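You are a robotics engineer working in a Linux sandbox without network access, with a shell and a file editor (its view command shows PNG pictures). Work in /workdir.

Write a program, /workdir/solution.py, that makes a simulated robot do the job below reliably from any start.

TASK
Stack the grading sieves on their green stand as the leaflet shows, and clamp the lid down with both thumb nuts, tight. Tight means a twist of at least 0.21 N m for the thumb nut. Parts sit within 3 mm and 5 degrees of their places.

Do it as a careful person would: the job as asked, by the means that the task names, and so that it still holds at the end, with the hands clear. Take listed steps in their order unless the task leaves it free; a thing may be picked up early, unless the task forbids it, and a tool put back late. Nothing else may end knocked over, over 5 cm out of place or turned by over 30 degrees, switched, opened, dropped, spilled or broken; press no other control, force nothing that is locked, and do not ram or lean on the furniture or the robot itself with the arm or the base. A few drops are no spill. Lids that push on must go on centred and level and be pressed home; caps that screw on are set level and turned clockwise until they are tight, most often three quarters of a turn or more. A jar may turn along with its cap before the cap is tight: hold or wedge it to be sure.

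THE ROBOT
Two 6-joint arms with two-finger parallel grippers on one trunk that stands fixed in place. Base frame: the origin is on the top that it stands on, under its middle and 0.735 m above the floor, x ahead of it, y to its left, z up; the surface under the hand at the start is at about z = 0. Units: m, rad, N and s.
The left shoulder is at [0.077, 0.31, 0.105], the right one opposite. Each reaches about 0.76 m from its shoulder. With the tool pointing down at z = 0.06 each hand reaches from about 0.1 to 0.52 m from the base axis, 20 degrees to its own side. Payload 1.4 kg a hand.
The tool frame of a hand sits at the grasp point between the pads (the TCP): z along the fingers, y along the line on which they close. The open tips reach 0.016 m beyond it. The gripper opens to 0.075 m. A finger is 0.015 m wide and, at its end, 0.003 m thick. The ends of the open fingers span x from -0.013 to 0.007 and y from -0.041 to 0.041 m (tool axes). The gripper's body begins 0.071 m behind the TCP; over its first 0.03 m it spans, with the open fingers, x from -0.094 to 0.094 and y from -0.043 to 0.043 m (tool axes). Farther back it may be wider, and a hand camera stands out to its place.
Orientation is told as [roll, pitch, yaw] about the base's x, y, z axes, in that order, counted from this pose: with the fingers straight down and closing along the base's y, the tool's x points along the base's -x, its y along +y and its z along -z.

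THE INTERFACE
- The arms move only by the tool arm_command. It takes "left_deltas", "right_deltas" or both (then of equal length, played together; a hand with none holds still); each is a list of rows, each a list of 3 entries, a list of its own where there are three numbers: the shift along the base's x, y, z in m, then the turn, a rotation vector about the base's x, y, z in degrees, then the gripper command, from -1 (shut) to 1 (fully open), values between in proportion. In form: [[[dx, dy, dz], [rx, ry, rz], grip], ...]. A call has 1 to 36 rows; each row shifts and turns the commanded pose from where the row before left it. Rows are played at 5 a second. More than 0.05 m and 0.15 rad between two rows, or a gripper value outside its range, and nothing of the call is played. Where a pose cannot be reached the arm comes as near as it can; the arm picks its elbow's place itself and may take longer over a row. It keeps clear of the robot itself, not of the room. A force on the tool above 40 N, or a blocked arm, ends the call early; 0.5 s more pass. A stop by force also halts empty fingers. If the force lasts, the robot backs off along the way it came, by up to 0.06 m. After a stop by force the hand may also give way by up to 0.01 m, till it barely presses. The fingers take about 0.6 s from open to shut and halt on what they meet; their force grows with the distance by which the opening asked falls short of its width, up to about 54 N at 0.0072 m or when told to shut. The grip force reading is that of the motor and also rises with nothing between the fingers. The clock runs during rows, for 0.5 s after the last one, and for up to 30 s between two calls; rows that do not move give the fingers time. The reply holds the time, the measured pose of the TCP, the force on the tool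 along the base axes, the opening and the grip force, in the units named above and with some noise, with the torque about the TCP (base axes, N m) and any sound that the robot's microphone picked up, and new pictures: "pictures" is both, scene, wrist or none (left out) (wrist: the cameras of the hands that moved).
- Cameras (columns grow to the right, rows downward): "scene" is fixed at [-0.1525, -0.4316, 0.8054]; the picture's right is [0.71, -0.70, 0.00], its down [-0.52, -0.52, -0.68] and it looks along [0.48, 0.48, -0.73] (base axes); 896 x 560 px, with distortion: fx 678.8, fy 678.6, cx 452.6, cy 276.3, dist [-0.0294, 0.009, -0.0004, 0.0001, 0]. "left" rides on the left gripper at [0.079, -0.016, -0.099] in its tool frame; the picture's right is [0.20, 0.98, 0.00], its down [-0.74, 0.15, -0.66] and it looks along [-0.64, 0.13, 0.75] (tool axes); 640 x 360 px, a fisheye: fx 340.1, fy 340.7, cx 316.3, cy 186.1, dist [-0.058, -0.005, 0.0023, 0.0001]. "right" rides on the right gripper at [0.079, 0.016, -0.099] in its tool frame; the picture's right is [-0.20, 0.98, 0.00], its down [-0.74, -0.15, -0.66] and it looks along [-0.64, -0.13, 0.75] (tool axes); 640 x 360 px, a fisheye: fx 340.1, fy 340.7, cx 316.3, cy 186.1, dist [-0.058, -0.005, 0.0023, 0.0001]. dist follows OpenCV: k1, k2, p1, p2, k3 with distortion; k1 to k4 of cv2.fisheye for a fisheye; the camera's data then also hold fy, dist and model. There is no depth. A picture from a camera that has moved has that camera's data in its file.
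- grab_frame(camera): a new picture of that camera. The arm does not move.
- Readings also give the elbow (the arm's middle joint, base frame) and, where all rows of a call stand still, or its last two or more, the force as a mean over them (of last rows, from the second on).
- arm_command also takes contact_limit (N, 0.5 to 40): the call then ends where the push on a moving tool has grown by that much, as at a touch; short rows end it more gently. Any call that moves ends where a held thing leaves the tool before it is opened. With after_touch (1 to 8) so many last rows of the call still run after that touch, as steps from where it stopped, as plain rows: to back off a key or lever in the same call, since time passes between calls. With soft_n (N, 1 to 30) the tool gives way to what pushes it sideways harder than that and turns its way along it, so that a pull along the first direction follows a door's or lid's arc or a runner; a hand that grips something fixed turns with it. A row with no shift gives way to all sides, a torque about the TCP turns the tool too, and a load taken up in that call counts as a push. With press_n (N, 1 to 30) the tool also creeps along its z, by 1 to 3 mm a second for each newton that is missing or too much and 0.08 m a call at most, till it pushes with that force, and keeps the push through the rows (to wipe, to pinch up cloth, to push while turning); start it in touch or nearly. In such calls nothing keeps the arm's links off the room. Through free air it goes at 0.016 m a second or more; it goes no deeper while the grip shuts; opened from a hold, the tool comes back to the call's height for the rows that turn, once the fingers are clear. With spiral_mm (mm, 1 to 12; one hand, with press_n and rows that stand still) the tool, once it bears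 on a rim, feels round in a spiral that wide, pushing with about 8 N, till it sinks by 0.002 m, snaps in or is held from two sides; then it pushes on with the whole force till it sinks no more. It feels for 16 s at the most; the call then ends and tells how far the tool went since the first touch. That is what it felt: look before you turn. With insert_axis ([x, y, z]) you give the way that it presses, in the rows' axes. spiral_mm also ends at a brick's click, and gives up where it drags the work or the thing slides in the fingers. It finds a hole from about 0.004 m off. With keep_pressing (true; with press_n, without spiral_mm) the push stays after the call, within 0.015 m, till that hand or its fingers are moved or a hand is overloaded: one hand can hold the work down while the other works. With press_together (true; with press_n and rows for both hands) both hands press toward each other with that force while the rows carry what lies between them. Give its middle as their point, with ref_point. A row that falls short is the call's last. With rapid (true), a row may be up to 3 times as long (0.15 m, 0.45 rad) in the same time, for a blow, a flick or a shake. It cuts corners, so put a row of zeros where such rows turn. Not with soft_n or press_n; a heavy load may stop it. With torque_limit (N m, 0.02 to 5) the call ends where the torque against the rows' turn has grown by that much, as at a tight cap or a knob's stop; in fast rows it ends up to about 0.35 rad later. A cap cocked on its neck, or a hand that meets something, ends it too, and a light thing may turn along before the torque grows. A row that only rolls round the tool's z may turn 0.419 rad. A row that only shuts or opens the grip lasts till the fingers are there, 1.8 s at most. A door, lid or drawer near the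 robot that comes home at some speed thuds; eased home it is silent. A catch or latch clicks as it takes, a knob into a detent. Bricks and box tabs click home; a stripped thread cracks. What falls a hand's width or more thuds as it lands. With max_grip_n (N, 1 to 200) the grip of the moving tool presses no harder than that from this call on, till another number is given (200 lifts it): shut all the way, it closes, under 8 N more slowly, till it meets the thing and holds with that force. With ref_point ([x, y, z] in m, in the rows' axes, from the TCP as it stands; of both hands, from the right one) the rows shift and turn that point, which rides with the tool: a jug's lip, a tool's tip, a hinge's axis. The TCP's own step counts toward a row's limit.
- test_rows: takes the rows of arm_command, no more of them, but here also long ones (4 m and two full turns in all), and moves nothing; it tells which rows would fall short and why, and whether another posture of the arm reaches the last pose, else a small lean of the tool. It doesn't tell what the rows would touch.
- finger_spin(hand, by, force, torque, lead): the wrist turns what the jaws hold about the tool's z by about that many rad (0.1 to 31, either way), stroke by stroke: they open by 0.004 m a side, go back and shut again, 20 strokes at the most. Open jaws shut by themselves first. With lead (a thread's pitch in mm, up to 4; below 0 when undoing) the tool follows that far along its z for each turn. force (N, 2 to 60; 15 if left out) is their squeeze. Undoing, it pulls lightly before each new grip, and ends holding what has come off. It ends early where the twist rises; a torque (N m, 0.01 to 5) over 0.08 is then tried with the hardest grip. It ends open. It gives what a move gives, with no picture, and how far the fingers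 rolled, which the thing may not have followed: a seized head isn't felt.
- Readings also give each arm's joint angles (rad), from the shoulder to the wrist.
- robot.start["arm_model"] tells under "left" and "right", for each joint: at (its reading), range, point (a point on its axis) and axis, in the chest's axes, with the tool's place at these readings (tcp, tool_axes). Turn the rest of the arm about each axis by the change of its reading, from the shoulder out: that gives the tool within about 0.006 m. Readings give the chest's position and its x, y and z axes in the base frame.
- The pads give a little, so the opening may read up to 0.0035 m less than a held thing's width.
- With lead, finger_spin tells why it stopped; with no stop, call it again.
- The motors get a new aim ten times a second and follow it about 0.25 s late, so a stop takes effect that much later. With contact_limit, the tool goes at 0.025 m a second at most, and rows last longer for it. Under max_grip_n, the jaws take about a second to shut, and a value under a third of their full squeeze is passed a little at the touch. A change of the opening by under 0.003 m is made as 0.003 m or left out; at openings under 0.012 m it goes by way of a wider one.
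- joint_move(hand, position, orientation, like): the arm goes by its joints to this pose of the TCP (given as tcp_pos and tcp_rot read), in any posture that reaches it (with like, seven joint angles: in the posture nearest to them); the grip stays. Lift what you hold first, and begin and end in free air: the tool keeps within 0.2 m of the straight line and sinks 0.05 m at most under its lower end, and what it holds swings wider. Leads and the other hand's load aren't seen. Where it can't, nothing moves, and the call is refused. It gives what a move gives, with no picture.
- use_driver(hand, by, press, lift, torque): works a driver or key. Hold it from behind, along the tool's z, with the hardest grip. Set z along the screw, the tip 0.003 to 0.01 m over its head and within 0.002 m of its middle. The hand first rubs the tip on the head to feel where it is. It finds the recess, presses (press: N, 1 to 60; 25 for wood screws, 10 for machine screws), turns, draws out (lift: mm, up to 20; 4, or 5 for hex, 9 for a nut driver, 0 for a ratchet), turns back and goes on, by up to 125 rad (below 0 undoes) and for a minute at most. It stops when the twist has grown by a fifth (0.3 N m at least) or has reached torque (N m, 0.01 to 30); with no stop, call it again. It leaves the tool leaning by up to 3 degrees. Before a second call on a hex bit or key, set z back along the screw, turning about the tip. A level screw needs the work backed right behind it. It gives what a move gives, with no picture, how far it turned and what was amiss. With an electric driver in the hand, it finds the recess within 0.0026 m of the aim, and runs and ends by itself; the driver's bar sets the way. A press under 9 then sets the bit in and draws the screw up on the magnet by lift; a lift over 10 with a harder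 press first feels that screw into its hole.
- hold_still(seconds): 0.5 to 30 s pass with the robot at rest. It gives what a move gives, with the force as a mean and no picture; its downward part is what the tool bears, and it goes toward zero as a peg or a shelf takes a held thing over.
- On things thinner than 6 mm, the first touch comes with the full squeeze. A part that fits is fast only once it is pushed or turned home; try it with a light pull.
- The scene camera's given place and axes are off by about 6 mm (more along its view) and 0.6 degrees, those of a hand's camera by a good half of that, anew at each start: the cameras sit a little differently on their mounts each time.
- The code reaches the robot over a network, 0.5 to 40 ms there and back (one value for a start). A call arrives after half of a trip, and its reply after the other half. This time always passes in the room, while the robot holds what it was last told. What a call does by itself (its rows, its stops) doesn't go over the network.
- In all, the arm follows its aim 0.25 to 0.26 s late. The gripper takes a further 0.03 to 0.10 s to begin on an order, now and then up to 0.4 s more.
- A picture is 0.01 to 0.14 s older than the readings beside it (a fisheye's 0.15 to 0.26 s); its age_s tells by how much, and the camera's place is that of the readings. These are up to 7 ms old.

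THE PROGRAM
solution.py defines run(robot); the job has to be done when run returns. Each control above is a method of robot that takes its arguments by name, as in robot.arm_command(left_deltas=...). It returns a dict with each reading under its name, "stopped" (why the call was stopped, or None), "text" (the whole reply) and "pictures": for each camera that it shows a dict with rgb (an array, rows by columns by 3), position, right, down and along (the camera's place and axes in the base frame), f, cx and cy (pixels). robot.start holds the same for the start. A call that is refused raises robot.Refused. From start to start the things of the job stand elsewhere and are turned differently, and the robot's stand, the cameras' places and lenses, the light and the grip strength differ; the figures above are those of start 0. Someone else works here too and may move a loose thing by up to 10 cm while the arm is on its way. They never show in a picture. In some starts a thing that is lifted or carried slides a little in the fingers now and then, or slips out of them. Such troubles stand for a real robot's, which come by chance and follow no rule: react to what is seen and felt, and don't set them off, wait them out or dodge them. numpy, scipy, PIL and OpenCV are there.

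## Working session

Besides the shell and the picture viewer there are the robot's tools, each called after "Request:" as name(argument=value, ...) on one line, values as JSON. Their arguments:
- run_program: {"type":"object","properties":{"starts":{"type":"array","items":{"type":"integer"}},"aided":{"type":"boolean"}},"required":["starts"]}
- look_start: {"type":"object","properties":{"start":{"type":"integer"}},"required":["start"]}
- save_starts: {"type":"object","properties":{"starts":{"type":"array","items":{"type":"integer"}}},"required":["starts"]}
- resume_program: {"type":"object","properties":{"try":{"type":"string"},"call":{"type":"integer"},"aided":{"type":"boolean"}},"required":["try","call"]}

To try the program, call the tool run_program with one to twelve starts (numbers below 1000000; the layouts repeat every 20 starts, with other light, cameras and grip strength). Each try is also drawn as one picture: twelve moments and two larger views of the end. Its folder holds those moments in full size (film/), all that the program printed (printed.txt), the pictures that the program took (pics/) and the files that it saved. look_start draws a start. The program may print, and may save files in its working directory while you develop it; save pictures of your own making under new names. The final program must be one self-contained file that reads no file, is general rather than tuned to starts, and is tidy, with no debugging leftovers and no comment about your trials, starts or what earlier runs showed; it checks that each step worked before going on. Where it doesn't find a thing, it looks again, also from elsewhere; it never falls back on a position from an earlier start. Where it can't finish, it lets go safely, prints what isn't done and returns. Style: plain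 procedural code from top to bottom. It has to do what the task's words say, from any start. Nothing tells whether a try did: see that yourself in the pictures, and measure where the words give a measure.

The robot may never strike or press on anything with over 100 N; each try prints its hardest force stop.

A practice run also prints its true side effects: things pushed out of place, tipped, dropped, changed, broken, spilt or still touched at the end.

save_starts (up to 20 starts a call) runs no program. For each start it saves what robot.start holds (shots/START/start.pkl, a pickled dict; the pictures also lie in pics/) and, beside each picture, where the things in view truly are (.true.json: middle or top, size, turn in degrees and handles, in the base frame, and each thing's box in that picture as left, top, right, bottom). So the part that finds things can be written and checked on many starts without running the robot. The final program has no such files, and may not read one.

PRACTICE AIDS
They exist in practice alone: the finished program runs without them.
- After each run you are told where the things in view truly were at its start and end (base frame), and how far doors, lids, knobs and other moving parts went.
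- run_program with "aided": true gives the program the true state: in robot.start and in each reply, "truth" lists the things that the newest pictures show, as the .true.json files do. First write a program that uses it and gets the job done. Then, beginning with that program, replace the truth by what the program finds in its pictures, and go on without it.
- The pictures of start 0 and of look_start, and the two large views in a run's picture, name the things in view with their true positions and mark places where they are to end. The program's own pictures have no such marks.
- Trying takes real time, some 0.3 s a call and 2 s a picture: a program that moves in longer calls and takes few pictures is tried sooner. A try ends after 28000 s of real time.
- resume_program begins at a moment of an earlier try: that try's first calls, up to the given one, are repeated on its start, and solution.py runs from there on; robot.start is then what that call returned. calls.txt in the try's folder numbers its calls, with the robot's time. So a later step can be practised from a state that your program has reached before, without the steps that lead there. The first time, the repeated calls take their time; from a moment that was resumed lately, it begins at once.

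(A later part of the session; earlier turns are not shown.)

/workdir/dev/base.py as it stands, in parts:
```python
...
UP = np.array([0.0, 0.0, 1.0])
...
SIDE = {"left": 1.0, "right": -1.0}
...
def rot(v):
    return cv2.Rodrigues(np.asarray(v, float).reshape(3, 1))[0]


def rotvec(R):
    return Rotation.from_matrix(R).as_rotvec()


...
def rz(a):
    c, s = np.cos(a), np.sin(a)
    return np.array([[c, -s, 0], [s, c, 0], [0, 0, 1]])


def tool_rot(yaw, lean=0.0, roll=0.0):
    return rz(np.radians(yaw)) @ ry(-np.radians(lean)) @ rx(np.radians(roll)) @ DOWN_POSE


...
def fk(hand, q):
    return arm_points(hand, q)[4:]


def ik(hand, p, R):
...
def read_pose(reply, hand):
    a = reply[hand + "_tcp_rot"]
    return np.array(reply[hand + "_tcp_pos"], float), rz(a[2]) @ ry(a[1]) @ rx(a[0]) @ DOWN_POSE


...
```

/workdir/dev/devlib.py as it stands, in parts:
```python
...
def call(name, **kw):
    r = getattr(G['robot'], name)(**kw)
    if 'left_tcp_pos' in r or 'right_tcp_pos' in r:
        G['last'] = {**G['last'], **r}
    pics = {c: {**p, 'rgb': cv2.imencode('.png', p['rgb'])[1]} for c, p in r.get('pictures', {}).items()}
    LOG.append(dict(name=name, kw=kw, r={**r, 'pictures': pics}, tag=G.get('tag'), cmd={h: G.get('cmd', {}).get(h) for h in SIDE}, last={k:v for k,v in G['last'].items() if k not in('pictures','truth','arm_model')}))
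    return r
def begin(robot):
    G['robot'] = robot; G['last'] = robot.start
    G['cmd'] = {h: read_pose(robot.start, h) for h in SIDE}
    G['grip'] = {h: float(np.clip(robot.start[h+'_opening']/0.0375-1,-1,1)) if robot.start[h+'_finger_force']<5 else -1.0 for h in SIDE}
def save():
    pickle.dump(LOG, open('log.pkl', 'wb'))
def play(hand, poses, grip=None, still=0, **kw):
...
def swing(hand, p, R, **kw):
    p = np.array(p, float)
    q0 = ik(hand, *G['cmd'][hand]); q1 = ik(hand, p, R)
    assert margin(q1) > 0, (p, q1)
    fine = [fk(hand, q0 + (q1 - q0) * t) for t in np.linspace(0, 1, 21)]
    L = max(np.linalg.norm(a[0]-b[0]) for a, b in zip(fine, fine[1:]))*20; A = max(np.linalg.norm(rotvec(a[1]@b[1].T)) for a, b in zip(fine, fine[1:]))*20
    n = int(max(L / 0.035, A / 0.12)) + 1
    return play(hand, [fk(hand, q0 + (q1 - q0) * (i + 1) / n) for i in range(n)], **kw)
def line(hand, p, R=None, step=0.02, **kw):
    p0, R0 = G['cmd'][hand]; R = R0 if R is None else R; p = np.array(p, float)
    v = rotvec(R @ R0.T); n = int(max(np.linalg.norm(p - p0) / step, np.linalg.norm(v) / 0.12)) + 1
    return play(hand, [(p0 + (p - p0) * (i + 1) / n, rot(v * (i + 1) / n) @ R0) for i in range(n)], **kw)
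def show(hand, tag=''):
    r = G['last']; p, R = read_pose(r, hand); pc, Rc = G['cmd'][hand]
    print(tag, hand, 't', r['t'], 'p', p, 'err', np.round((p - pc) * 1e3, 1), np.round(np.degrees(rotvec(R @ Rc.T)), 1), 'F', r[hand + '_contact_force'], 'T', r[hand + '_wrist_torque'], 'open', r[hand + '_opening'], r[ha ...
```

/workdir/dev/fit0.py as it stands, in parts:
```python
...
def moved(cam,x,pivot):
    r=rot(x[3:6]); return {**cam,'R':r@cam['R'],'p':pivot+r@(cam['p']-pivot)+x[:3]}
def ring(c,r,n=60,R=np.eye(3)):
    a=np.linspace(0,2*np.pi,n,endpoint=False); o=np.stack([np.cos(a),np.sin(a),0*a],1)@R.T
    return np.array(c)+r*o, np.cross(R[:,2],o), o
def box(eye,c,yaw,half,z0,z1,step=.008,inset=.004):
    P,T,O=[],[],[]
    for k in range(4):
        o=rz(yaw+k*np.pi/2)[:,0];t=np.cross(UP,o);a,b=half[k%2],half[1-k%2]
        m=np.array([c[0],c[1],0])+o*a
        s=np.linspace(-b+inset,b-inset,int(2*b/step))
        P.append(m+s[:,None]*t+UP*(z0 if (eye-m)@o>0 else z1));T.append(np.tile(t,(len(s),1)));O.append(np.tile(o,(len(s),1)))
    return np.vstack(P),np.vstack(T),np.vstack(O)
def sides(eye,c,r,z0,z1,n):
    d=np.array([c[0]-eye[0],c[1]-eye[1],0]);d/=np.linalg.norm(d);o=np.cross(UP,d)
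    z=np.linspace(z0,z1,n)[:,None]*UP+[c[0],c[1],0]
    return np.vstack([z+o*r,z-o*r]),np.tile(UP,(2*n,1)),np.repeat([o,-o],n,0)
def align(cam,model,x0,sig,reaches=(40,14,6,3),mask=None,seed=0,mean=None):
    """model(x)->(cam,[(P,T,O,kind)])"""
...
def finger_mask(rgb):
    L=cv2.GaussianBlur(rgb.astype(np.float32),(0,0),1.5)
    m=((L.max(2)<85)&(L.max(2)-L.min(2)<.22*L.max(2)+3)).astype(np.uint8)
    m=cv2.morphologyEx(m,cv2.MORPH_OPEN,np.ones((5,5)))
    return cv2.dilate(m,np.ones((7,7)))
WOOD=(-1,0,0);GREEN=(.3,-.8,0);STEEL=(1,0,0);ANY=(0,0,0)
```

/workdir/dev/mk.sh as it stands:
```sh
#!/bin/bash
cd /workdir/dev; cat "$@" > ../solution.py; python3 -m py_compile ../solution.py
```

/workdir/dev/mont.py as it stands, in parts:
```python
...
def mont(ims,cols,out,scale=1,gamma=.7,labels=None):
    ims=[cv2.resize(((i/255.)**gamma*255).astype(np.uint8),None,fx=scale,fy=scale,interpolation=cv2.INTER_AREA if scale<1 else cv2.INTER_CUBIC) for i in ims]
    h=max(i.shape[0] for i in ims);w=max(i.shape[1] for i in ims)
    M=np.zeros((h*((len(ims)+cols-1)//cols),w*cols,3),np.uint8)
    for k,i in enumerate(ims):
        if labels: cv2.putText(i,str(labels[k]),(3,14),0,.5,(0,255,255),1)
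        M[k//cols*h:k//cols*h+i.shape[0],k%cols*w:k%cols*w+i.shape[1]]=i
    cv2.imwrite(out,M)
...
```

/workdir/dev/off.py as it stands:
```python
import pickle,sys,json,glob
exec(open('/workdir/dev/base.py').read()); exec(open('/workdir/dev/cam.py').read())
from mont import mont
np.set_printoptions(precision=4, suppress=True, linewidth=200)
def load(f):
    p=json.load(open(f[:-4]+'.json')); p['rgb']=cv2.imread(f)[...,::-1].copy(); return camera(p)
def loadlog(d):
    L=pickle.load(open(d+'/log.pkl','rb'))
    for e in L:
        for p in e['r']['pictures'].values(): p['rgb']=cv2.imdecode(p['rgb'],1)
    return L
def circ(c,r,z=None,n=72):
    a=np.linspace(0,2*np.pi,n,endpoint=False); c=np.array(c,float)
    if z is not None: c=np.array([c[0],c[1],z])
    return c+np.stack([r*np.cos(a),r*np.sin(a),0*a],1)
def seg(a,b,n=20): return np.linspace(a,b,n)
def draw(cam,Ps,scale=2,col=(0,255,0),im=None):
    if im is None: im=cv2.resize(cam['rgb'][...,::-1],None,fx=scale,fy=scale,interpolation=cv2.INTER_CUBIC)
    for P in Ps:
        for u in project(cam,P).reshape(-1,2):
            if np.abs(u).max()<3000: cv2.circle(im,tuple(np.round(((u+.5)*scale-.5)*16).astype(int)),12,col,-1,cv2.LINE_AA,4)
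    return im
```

View /workdir/pics/m.png

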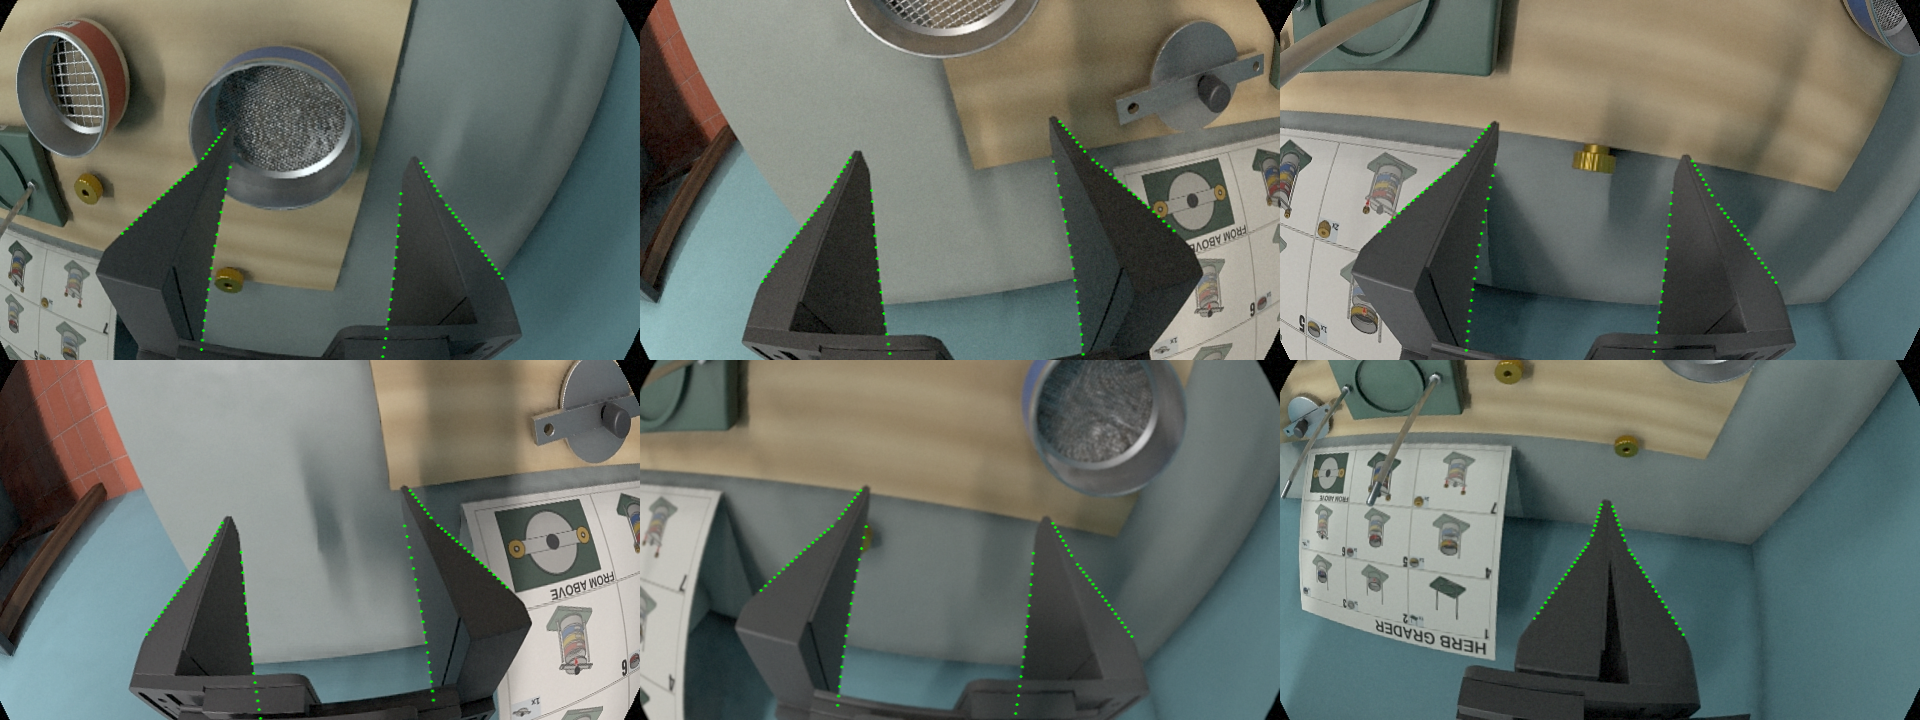

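```bash
cd /workdir/dev; cat > t6.py <<'E'
from fit0 import *
C=pickle.load(open('cams0.pkl','rb'))
g=dict(pz0=.011,pz1=.021,px=.0625,py=.09,ro=.0535,rz=.027,ri=.0485,rody=.071,rodr=.004,rim=.0505,lidr=.0505,lidz=.018,barz=.024,barw=.012,barl=.083,holey=.071,holer=.005,knobr=.013,lx=.441,ly=-.109,lyaw=np.radians(-78)/10,nutr=.015)
names=list(g);g0=np.array(list(g.values()))
def parts(eye,v):
    g=dict(zip(names,v));S=np.array([.391,.096,0])
    o=[box(eye,(.351,.096),0,(.15,.4),0,.009,.01)+(WOOD,),box(eye,S,0,(g['px'],g['py']),g['pz0'],g['pz1'],.005,.008)+(GREEN,)]
    for c in([.281,-.074],[.303,.426],[.337,-.286],[.281,.266]): o.append(ring(c+[.051],g['rim'],60)+(STEEL,))
    o+=[ring(S+UP*g['rz'],g['ro'])+(ANY,),ring(S+UP*g['rz'],g['ri'])+(ANY,)]
    for s in(1,-1): o.append(sides(eye,S+[0,s*g['rody'],0],g['rodr'],.04,.17,20)+(ANY,))
    l=np.array([g['lx'],g['ly'],0]);a=g['lyaw']*10
    o+=[ring(l+UP*g['lidz'],g['lidr'])+(STEEL,),box(l+UP,l,a,(g['barl'],g['barw']),0,g['barz'],.004,.002)+(ANY,),ring(l+UP*.05,g['knobr'],20)+(ANY,)]
    for s in(1,-1): o.append(ring(l+UP*g['barz']+rz(a)[:,0]*s*g['holey'],g['holer'],16)+(ANY,))
    o.append(ring([.389,.248,.027],g['nutr'],24)+(ANY,))
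    return o
v=g0.copy();X=[np.zeros(6) for c in C]
C=[c for i,c in enumerate(C) if not(c[0]==12)]
C[9]=(C[9][0],C[9][1],moved(C[9][2],np.r_[0,0,.011,np.radians([-.8,4,-2.2])],C[9][5]))+C[9][3:]
for it in range(5):
    H=np.eye(len(v))/.003**2;b=-(v-g0)/.003**2
    for i,(tag,h,cam,_,q,tcp,R) in enumerate(C):
        mask=finger_mask(cam['rgb']) if h!='scene' else None
        def model(x):
            c=moved(cam,x[:6],tcp);return c,parts(c['p'],v+x[6:])
        x,I=align(cam,model,np.r_[X[i],0*v],[.006]*3+[.02]*3+[1e-6]*len(v),(12,4) if it==0 else (4,),mask)
        X[i]=x[:6];J,W,r=I['J'],I['W'],I['r'];A=(J*W[:,None]).T@J;A[:6,:6]+=np.eye(6)/.01**2;bb=(J*W[:,None]).T@r
        K=A[6:,:6]@np.linalg.inv(A[:6,:6]);H+=A[6:,6:]-K@A[:6,6:];b+=bb[6:]-K@bb[:6]
    v=v+1.5*np.linalg.solve(H,b)
print({n:round(a*1e3,1) for n,a in zip(names,v)})
ims=[]
for i,(x,y) in((4,(130,100)),(9,(0,0)),(15,(180,0)),(17,(140,0))):
    tag,h,cam,_,q,tcp,R=C[i];c=moved(cam,X[i],tcp);ims.append(draw(c,[p[0] for p in parts(c['p'],v)],3)[y*3:y*3+600,x*3:x*3+960])
mont(ims,2,'../pics/m.png')
pickle.dump([(c[0],c[1],moved(c[2],x,c[5]))+c[3:] for c,x in zip(C,X)],open('cams1.pkl','wb'))
E
time python3 t6.py
```

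```text
Traceback (most recent call last):
  File "/workdir/dev/t6.py", line 25, in <module>
    x,I=align(cam,model,np.r_[X[i],0*v],[.006]*3+[.02]*3+[1e-6]*len(v),(12,4) if it==0 else (4,),mask)
        ~~~~~^^^^^^^^^^^^^^^^^^^^^^^^^^^^^^^^^^^^^^^^^^^^^^^^^^^^^^^^^^^^^^^^^^^^^^^^^^^^^^^^^^^^^^^^^
  File "/workdir/dev/fit0.py", line 36, in align
    J=np.stack([((px(x+np.eye(len(x))[i]*1e-5)-u)*n).sum(1)/1e-5 for i in range(len(x))],1)
                  ~~~~~~~~~~~~~~~~~~~~~~~~~~~~^~
ValueError: operands could not be broadcast together with shapes (1012,2) (1010,2) 

real	0m0.824s
user	0m1.203s
sys	0m0.122s
```

View /workdir/pics/m.png

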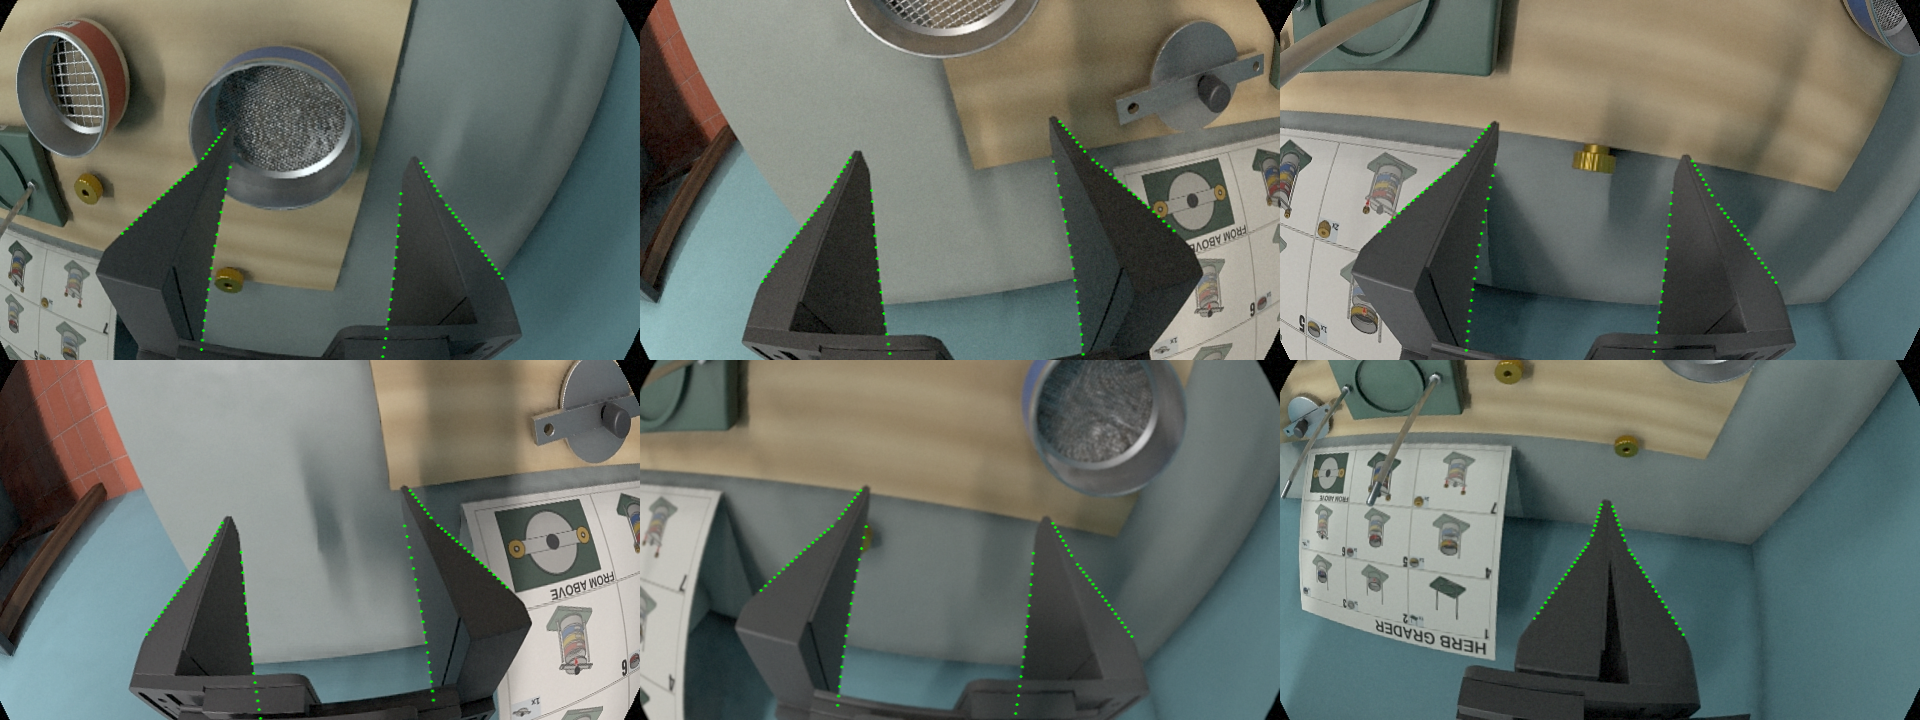

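```bash
cd /workdir/dev; sed -i 's/int(2\*b\/step))/int(2*b\/step+.37))/' fit0.py; time python3 t6.py
```

```text
{'pz0': np.float64(13.8), 'pz1': np.float64(25.7), 'px': np.float64(60.8), 'py': np.float64(88.7), 'ro': np.float64(52.8), 'rz': np.float64(27.9), 'ri': np.float64(48.4), 'rody': np.float64(70.3), 'rodr': np.float64(3.7), 'rim': np.float64(50.8), 'lidr': np.float64(50.5), 'lidz': np.float64(19.2), 'barz': np.float64(25.7), 'barw': np.float64(11.3), 'barl': np.float64(82.9), 'holey': np.float64(70.2), 'holer': np.float64(3.8), 'knobr': np.float64(12.3), 'lx': np.float64(440.7), 'ly': np.float64(-109.1), 'lyaw': np.float64(-136.3), 'nutr': np.float64(14.4)}
real	0m8.532s
user	0m11.238s
sys	0m0.220s
```

View /workdir/pics/m.png

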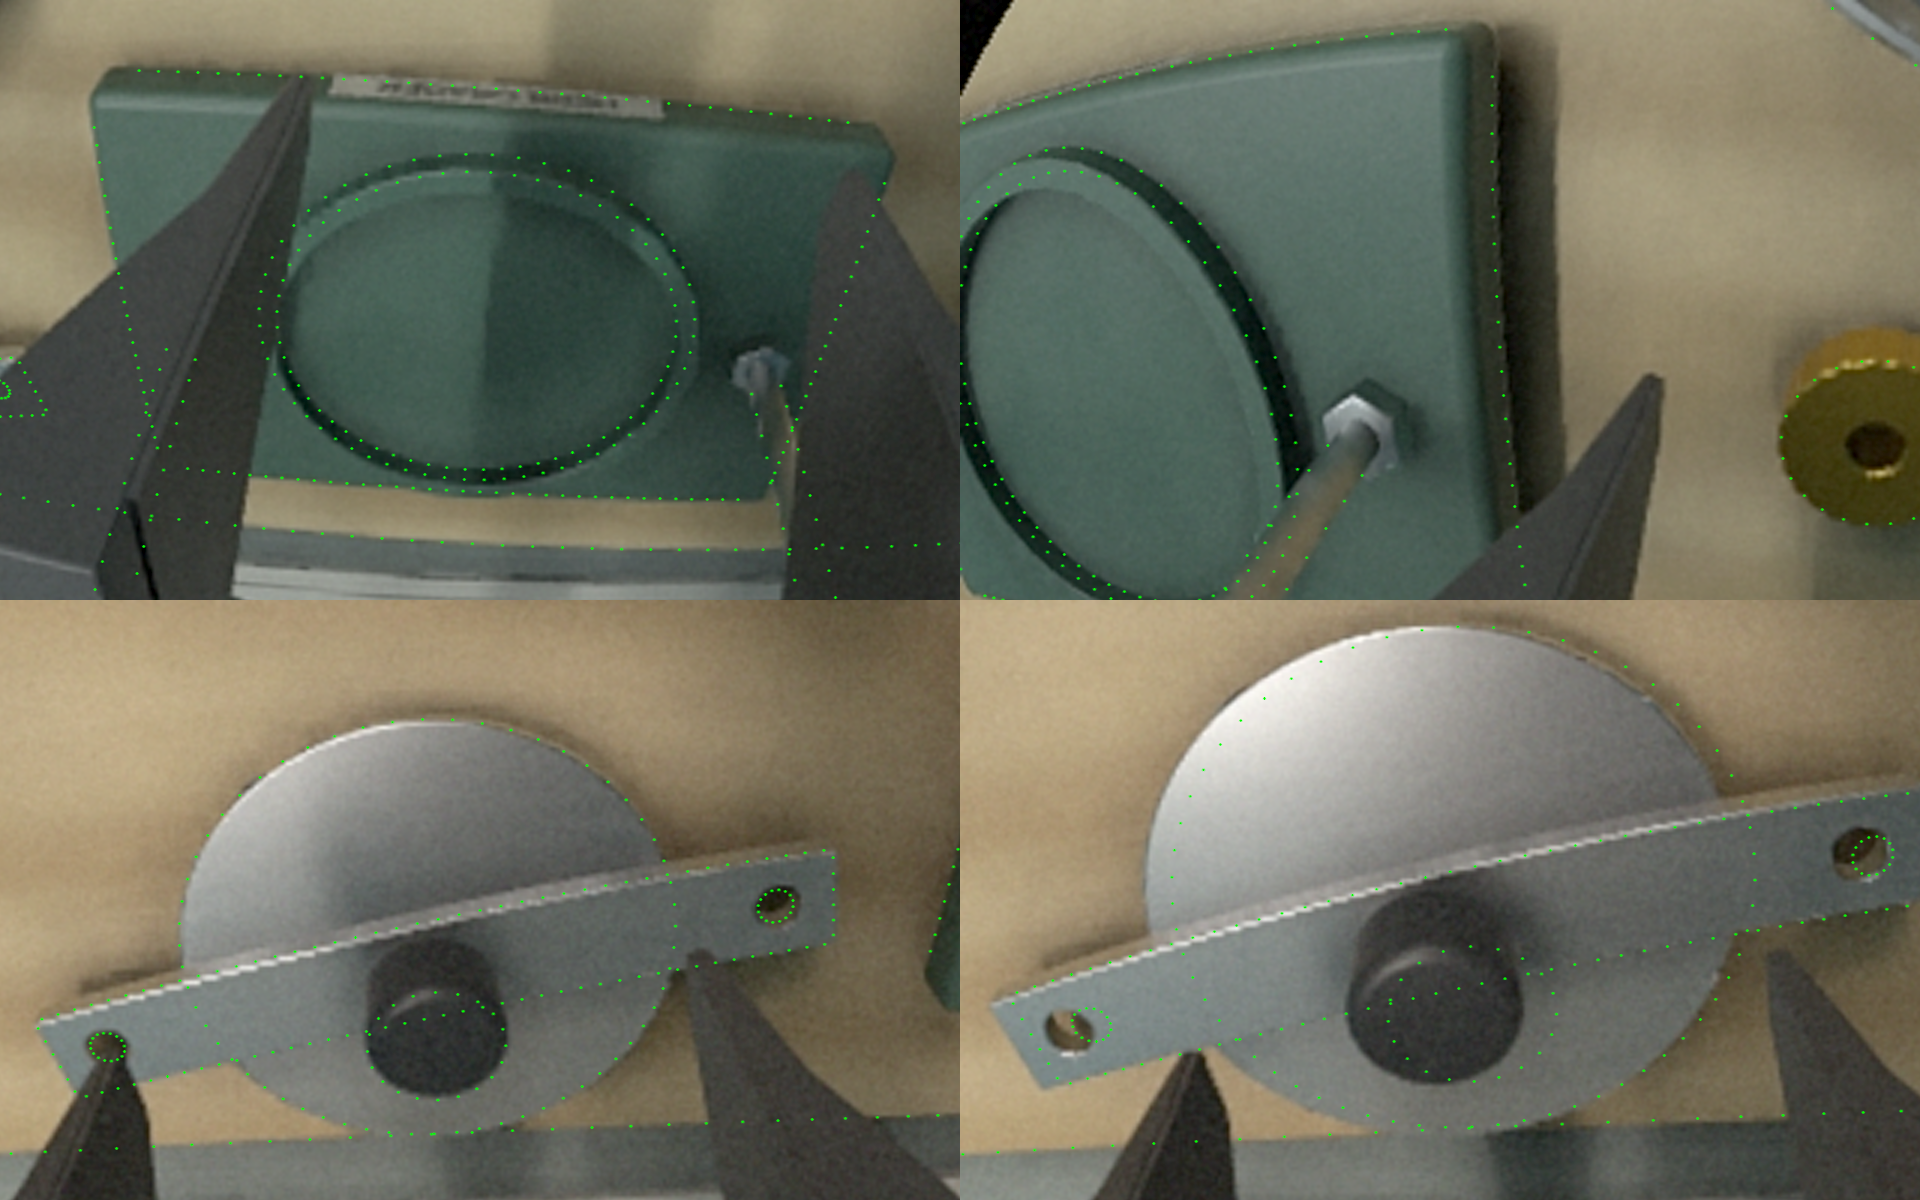

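```bash
cd /workdir/dev; cat > t7.py <<'E'
from fit0 import *
C=pickle.load(open('cams1.pkl','rb'))
def nominal(h):
    s=SIDE[h];al=np.array([-.6428,s*.1334,.7543]);al/=np.linalg.norm(al);r=np.array([s*.2032,.9791,0]);r-=al*(r@al);r/=np.linalg.norm(r)
    return {'p':np.array([.079,-s*.0165,-.0987]),'R':np.array([r,np.cross(al,r),al]).T}
M={'left':np.array([.3,-2.2,-.8,-2,.7,2.9])*1e-3,'right':np.array([-5.8,-1.3,4.9,-1.1,-2.1,-3.8])*1e-3}
for h in SIDE:
    m=nominal(h);m=moved(m,M[h],m['p']);E=[];Q=[]
    for tag,hh,cam,_,q,tcp,R in C:
        if hh!=h or tag==22: continue
        Rt=cam['R']@m['R'].T;pt=cam['p']-Rt@m['p'];E.append((pt,Rt,tcp,R));Q.append(ik(h,tcp,R))
        print(tag,np.round((pt-tcp)*1e3,1),np.round(np.degrees(rotvec(Rt@R.T)),1),'tool',np.round(R.T@(pt-tcp)*1e3,1),np.round(np.degrees(rotvec(R.T@Rt)),1),np.round(np.degrees(q)))
    def res(v):
        o=[]
        for (pt,Rt,_,_),q in zip(E,Q):
            p,R=fk(h,q+v[:6]);p=p+R@v[6:9];R=R@rot(v[9:12]);o.append(np.r_[(pt-p)*1e3,np.degrees(rotvec(Rt@R.T))*3])
        return np.r_[np.ravel(o),v/.03]
    r=least_squares(res,np.zeros(12));print(np.degrees(r.x[:6]),r.x[6:9]*1e3,np.degrees(r.x[9:]));print(np.round(r.fun[:-12].reshape(-1,6)/[1,1,1,3,3,3],1))
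E
python3 t7.py
```

```text
0 [ 1.6  0.2 -0.4] [ 1.   2.1 -3.8] tool [-1.   1.2  0.7] [1.5 2.2 3.6] [ -8. -14.  93.  88.  -8. -30.]
1 [3.9 3.4 0.5] [ 1.3  2.6 -3.9] tool [-0.8  5.1 -0.5] [0.9 2.8 3.9] [-27.  -1.  95.  83.  -1. -13.]
2 [5.1 7.  0.2] [ 1.4  2.6 -4.1] tool [-2.4  8.3 -0.2] [-0.5  3.   4.1] [-35.   7.  96.  77.  -0.  15.]
3 [2.8 7.3 0.3] [ 1.6  2.7 -4.5] tool [-2.7  7.3 -0.2] [-1.7  2.7  4.5] [-36.  17.  90.  74.   0.  36.]
4 [ 3.8  3.7 -0.7] [ 1.1  2.6 -4.7] tool [-2.2  4.8  0.8] [0.1 2.9 4.6] [-32.   5.  94.  78.   0.  11.]
5 [0.3 1.7 1.4] [ 0.   2.5 -4.4] tool [-0.3  1.7 -1.4] [-0.   2.5  4.4] [-11.  -0. 104.  77.   0.  10.]
6 [2.  0.1 1.8] [-0.3  2.7 -4.2] tool [-2.   0.2 -1.8] [0.3 2.6 4.3] [ -7.  -2. 116.  67.   1.   7.]
7 [1.6 1.2 1.6] [-0.2  2.9 -4. ] tool [-1.6  1.2 -1.6] [0.3 2.9 4. ] [-7. 16. 94. 70.  0.  7.]
8 [1.1 3.  1.7] [-0.3  3.1 -4. ] tool [-1.1  3.  -1.7] [0.3 3.1 4. ] [-8. 23. 93. 64.  0.  8.]
9 [0.8 0.3 0. ] [-0.1  2.8 -4.3] tool [-0.8  0.3  0. ] [0.5 2.9 4.3] [-6.  8. 93. 75.  0.  6.]
10 [ 2.   1.5 -3.3] [ 1.8  2.  -3.9] tool [0.5 2.3 3.4] [1.1 2.6 3.8] [-10.  -8.  86.  79.  -8. -17.]
11 [ 2.8  3.8 -4.5] [ 2.5  2.2 -4.1] tool [1.1 4.7 4.4] [0.5 3.1 4.2] [-21.   8.  70.  76.  -2.  -4.]
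[ 0.3752  1.4324 -0.9036  2.0597 -0.2713 -2.2859] [-5.2376  0.5766 -1.4989] [0.0883 0.2808 2.2844]
[[ 0.1  0.5 -1.8 -0.  -0.   0.3]
 [ 1.7  2.7 -0.3  0.2  0.   0.3]
 [ 2.3  3.7 -0.   0.3 -0.   0.1]
 [ 0.3  1.6  1.2  0.5  0.1 -0.3]
 [ 1.2  0.6 -0.9 -0.2  0.  -0.5]
 [-1.1 -1.8  0.2 -0.  -0.4 -0.2]
 [ 1.1 -3.1  0.4 -0.1 -0.3 -0.1]
 [ 0.8 -2.7  2.4 -0.1 -0.   0.2]
 [ 0.8 -1.1  3.1 -0.2  0.2  0.2]
 [-0.3 -3.3  0.3 -0.3 -0.  -0.1]
 [ 0.1  0.2 -3.1 -0.1  0.1  0. ]
 [ 0.5  1.2 -2.2  0.1  0.2 -0.1]]
20 [-1.8  5.4  0.6] [ 1.1 -4.2 -2.5] tool [-1.2  5.6 -0.5] [ 1.2 -4.2  2.4] [19. 17. 81. 79.  1. 10.]
21 [-2.7  6.5  0.5] [ 1.1 -4.  -2.6] tool [ 1.2  6.9 -0.5] [-0.3 -4.2  2.6] [ 25.  39.  58.  83.   0. -13.]
23 [-3.3 10.9  0.5] [ 1.7 -3.4 -2.7] tool [-2.5 11.1 -0.4] [ 0.2 -3.8  2.7] [38. 19. 81. 80.  0. -9.]
24 [-5.  12.  -0.3] [ 1.7 -3.3 -2.7] tool [-3.8 12.5  0.2] [ 0.8 -3.6  2.7] [44. 13. 98. 69.  0. -5.]
[-1.2278  0.1427 -3.0772  0.0396  1.1956 -0.6889] [11.6882 10.706  10.3013] [ 1.8406 -1.2023  0.6619]
[[ 1.1 -0.1  0.6  0.   0.   0.2]
 [-1.7 -3.   0.1  0.4 -0.4  0. ]
 [ 0.6  1.3 -0.  -0.   0.1 -0.1]
 [-1.3  1.9 -0.6 -0.5  0.  -0.1]]
```

```bash
cd /workdir/dev; cat > e2.py <<'E'
def run(robot):
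    begin(robot)
    try:
        h='left'
        swing(h,[0.30,0.42,0.2],tool_rot(20,12))
        swing(h,[0.36,0.2,0.25],tool_rot(-25,28))
        P=np.array([0.39,0.1,0.23]);R=tool_rot(-30,26)
        swing(h,P,R);show(h,'arrive')
        for ax in range(3):
            out=[]
            for k in [1,2,3,4,5,6,5,4,3,2,1,0,-1,-2,-3,-4,-2,0]:
                r=line(h,P+np.eye(3)[ax]*k*1e-3);out.append((read_pose(r,h)[0]-P)*1e3)
            print(ax);print(np.round(np.array(out).T,1))
        rng=np.random.default_rng(0)
        for mode in range(3):
          for k in range(4):
            T=P+rng.normal(size=3)*.008
            q=ik(h,T,R)
            if mode==0: r=line(h,T,still=3)
            else:
                amp=np.radians([.7,.7,.7,1,1,1])
                seq=[1,-.8,.6,-.45,.3,-.2,.1,0] if mode==1 else [1,1,-.7,-.7,.45,.45,-.25,-.25,0]
                r=play(h,[fk(h,q+amp*a) for a in seq])
            print('mode',mode,np.round((read_pose(r,h)[0]-T)*1e3,1),np.round(np.degrees(ik(h,*read_pose(r,h))-q),2))
        r=call('hold_still',seconds=2);show(h,'held');print(r['text'])
    finally: save()
E
./mk.sh base.py devlib.py e2.py
```

```text
(no output)
```

Request:
run_program(starts=[0])

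```text
start 0: the program ran to its end; ended at 69 s after 70 calls; force stops 0; side effects: none; picture: runs/004_start0/film.png
truly, at the start (base frame, m): catch pan middle [0.281, -0.074, 0.03], turned -90.0 degrees; fine sieve middle [0.303, 0.426, 0.03], turned 32.0 degrees; medium sieve middle [0.337, -0.286, 0.03], turned 20.0 degrees; coarse sieve middle [0.281, 0.266, 0.03], turned -90.0 degrees; clamp lid middle [0.441, -0.109, 0.03], turned -78.0 degrees; thumb nut middle [0.488, 0.386, 0.018], turned 18.0 degrees; thumb nut middle [0.389, 0.248, 0.018], turned -149.0 degrees; sieve work board middle [0.351, 0.096, 0.005], turned -90.0 degrees; sieve stand middle [0.391, 0.096, 0.101], turned -90.0 degrees; sieve leaflet middle [0.626, 0.029, 0.133], turned -89.0 degrees
truly, at the end (base frame, m): catch pan middle [0.281, -0.074, 0.03], turned -90.0 degrees; fine sieve middle [0.303, 0.426, 0.03], turned 32.0 degrees; medium sieve middle [0.337, -0.286, 0.03], turned 20.0 degrees; coarse sieve middle [0.281, 0.266, 0.03], turned -90.0 degrees; clamp lid middle [0.441, -0.109, 0.03], turned -78.0 degrees; thumb nut middle [0.488, 0.386, 0.018], turned 18.0 degrees; thumb nut middle [0.389, 0.248, 0.018], turned -149.0 degrees; sieve stand middle [0.391, 0.096, 0.101], turned -90.0 degrees; sieve work board middle [0.351, 0.096, 0.005], turned -90.0 degrees; sieve leaflet middle [0.626, 0.029, 0.133], turned -89.0 degrees
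2  2.7  4.   4.9  4.9  5.   4.2  3.7  2.   1.3  0.1  0.  -1.8 -3.  -2.8 -0.6]
 [ 0.6  0.2  0.6  0.7  0.9  0.1  0.1  0.7 -0.3 -0.5  0.5  0.4  1.   1.   0.5  1.   1.1  2. ]
 [ 0.8  1.5  1.   0.7  1.2  1.1  1.1 -0.5 -0.8 -1.2 -1.9 -1.4 -2.1 -2.1 -2.4 -2.4 -2.5 -0.4]]
1
[[-0.9 -0.7 -0.4 -1.1 -0.6 -0.2  0.1  0.3 -0.2 -0.3 -0.7  0.  -0.4 -0.1 -0.6 -0.6  0.   0.2]
 [ 1.6  1.7  2.2  2.1  4.   4.6  5.4  5.6  3.4  3.2  1.6  0.6  0.1 -1.6 -2.7 -3.3 -2.  -1.3]
 [-0.3 -0.4 -0.5 -1.4 -1.9 -1.5 -1.7 -1.8  0.4  0.5  0.6  0.7  0.8  0.3  1.2  1.5  1.3  1.2]]
2
[[ 0.  -0.2 -0.3 -0.3 -0.8 -0.8 -0.8 -0.8 -1.  -1.  -0.7 -1.  -0.6 -0.5 -0.1  0.4  0.3  0.4]
 [-1.2 -0.9 -0.9 -0.8 -0.5 -0.3 -0.3 -0.6 -0.4 -0.3 -0.6 -0.5 -0.4 -0.7 -1.  -1.  -0.7 -0.7]
 [ 1.   1.3  3.5  3.6  6.4  7.2  7.2  5.8  4.6  1.4  0.1 -1.5 -2.2 -3.4 -4.3 -5.5 -5.1 -2.8]]
mode 0 [-1.   0.2  2.1] [-0.07 -0.56  0.35 -0.27  0.06  0.09]
mode 0 [-0.5  1.5  1.3] [ 0.16 -0.32  0.13  0.06 -0.1  -0.22]
mode 0 [-0.3 -0.1  1.5] [-0.13  0.23 -0.72  0.58  0.23 -0.01]
mode 0 [ 2.3 -0.6 -0.7] [ 0.13  0.48 -0.43 -0.07 -0.09 -0.19]
mode 1 [ 0.8 -0.4 -0.4] [-0.02  0.29 -0.28  0.09  0.03 -0.15]
mode 1 [-0.1  1.   0.2] [ 0.12 -0.01 -0.07  0.18 -0.04 -0.07]
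mode 1 [0.3 0.2 0.3] [ 0.08  0.41 -0.7   0.56 -0.13 -0.15]
mode 1 [-1.1  1.5  0.3] [ 0.16 -0.47  0.58 -0.12 -0.17 -0.12]
mode 2 [-1.   0.7  0.4] [-0.07 -0.29  0.28  0.    0.17 -0.11]
mode 2 [-0.  -1.9 -0.4] [-0.24  0.27 -0.27  0.05 -0.03 -0.06]
mode 2 [-0.7 -0.7 -0. ] [-0.14 -0.21  0.31 -0.23 -0.07 -0.16]
mode 2 [-0.3  0.6 -0.3] [-0.   -0.21  0.37 -0.17  0.13  0.03]
held left t 69.1 p [0.394  0.1022 0.2324] err [-0.3  0.5 -0.4] [ 0.1 -0.1  0.1] F [0.4, -0.5, 0.7] T [0.01, -0.02, 0.01] open 0.075 0.1
t: 69.1
left_tcp_pos: [0.394, 0.1022, 0.2324]
left_tcp_rot: [0.002, -0.454, -0.523]
left_contact_force: [0.4, -0.5, 0.7]
left_mean force: [0.38, -0.29, 0.38]
left_wrist_torque: [0.01, -0.02, 0.01]
left_opening: 0.075
left_finger_force: 0.1
left_joint angles: [0.536, 0.288, 0.0, 1.075, 1.325, 1.578, 0.012]
left_elbow: [0.142, 0.2509, 0.3581]
right_tcp_pos: [0.3987, -0.2963, 0.1255]
right_tcp_rot: [0.005, 0.028, 0.002]
right_contact_force: [-0.2, -0.3, 0.9]
right_mean force: [0.09, 0.06, -0.09]
right_wrist_torque: [0.01, 0.01, -0.03]
right_opening: 0.075
right_finger_force: 0.1
right_joint angles: [0.007, 0.464, 0.0, 1.253, 1.452, 1.566, 0.005]
right_elbow: [0.198, -0.299, 0.3411]
chest position: [-0.0001, 0.0001, 0.1051]
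chest axes: [[1.0, 0.0, 0.0], [0.0, 1.0, 0.0], [0.0, 0.0, 1.0]]
```

```bash
cd /workdir; d=$(ls -d runs/*/ | tail -1); head -28 $d/printed.txt
```

```text
arrive left t 4.8 p [0.3909 0.1006 0.2308] err [0.9 0.6 0.8] [-0.  -0.2 -0. ] F [-2.5, 2.2, -4.3] T [-0.08, -0.08, -0.06] open 0.075 0.1
0
[[ 0.9  1.6  2.2  2.7  4.   4.9  4.9  5.   4.2  3.7  2.   1.3  0.1  0.  -1.8 -3.  -2.8 -0.6]
 [ 0.6  0.2  0.6  0.7  0.9  0.1  0.1  0.7 -0.3 -0.5  0.5  0.4  1.   1.   0.5  1.   1.1  2. ]
 [ 0.8  1.5  1.   0.7  1.2  1.1  1.1 -0.5 -0.8 -1.2 -1.9 -1.4 -2.1 -2.1 -2.4 -2.4 -2.5 -0.4]]
1
[[-0.9 -0.7 -0.4 -1.1 -0.6 -0.2  0.1  0.3 -0.2 -0.3 -0.7  0.  -0.4 -0.1 -0.6 -0.6  0.   0.2]
 [ 1.6  1.7  2.2  2.1  4.   4.6  5.4  5.6  3.4  3.2  1.6  0.6  0.1 -1.6 -2.7 -3.3 -2.  -1.3]
 [-0.3 -0.4 -0.5 -1.4 -1.9 -1.5 -1.7 -1.8  0.4  0.5  0.6  0.7  0.8  0.3  1.2  1.5  1.3  1.2]]
2
[[ 0.  -0.2 -0.3 -0.3 -0.8 -0.8 -0.8 -0.8 -1.  -1.  -0.7 -1.  -0.6 -0.5 -0.1  0.4  0.3  0.4]
 [-1.2 -0.9 -0.9 -0.8 -0.5 -0.3 -0.3 -0.6 -0.4 -0.3 -0.6 -0.5 -0.4 -0.7 -1.  -1.  -0.7 -0.7]
 [ 1.   1.3  3.5  3.6  6.4  7.2  7.2  5.8  4.6  1.4  0.1 -1.5 -2.2 -3.4 -4.3 -5.5 -5.1 -2.8]]
mode 0 [-1.   0.2  2.1] [-0.07 -0.56  0.35 -0.27  0.06  0.09]
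mode 0 [-0.5  1.5  1.3] [ 0.16 -0.32  0.13  0.06 -0.1  -0.22]
mode 0 [-0.3 -0.1  1.5] [-0.13  0.23 -0.72  0.58  0.23 -0.01]
mode 0 [ 2.3 -0.6 -0.7] [ 0.13  0.48 -0.43 -0.07 -0.09 -0.19]
mode 1 [ 0.8 -0.4 -0.4] [-0.02  0.29 -0.28  0.09  0.03 -0.15]
mode 1 [-0.1  1.   0.2] [ 0.12 -0.01 -0.07  0.18 -0.04 -0.07]
mode 1 [0.3 0.2 0.3] [ 0.08  0.41 -0.7   0.56 -0.13 -0.15]
mode 1 [-1.1  1.5  0.3] [ 0.16 -0.47  0.58 -0.12 -0.17 -0.12]
mode 2 [-1.   0.7  0.4] [-0.07 -0.29  0.28  0.    0.17 -0.11]
mode 2 [-0.  -1.9 -0.4] [-0.24  0.27 -0.27  0.05 -0.03 -0.06]
mode 2 [-0.7 -0.7 -0. ] [-0.14 -0.21  0.31 -0.23 -0.07 -0.16]
mode 2 [-0.3  0.6 -0.3] [-0.   -0.21  0.37 -0.17  0.13  0.03]
held left t 69.1 p [0.394  0.1022 0.2324] err [-0.3  0.5 -0.4] [ 0.1 -0.1  0.1] F [0.4, -0.5, 0.7] T [0.01, -0.02, 0.01] open 0.075 0.1
t: 69.1
left_tcp_pos: [0.394, 0.1022, 0.2324]
```

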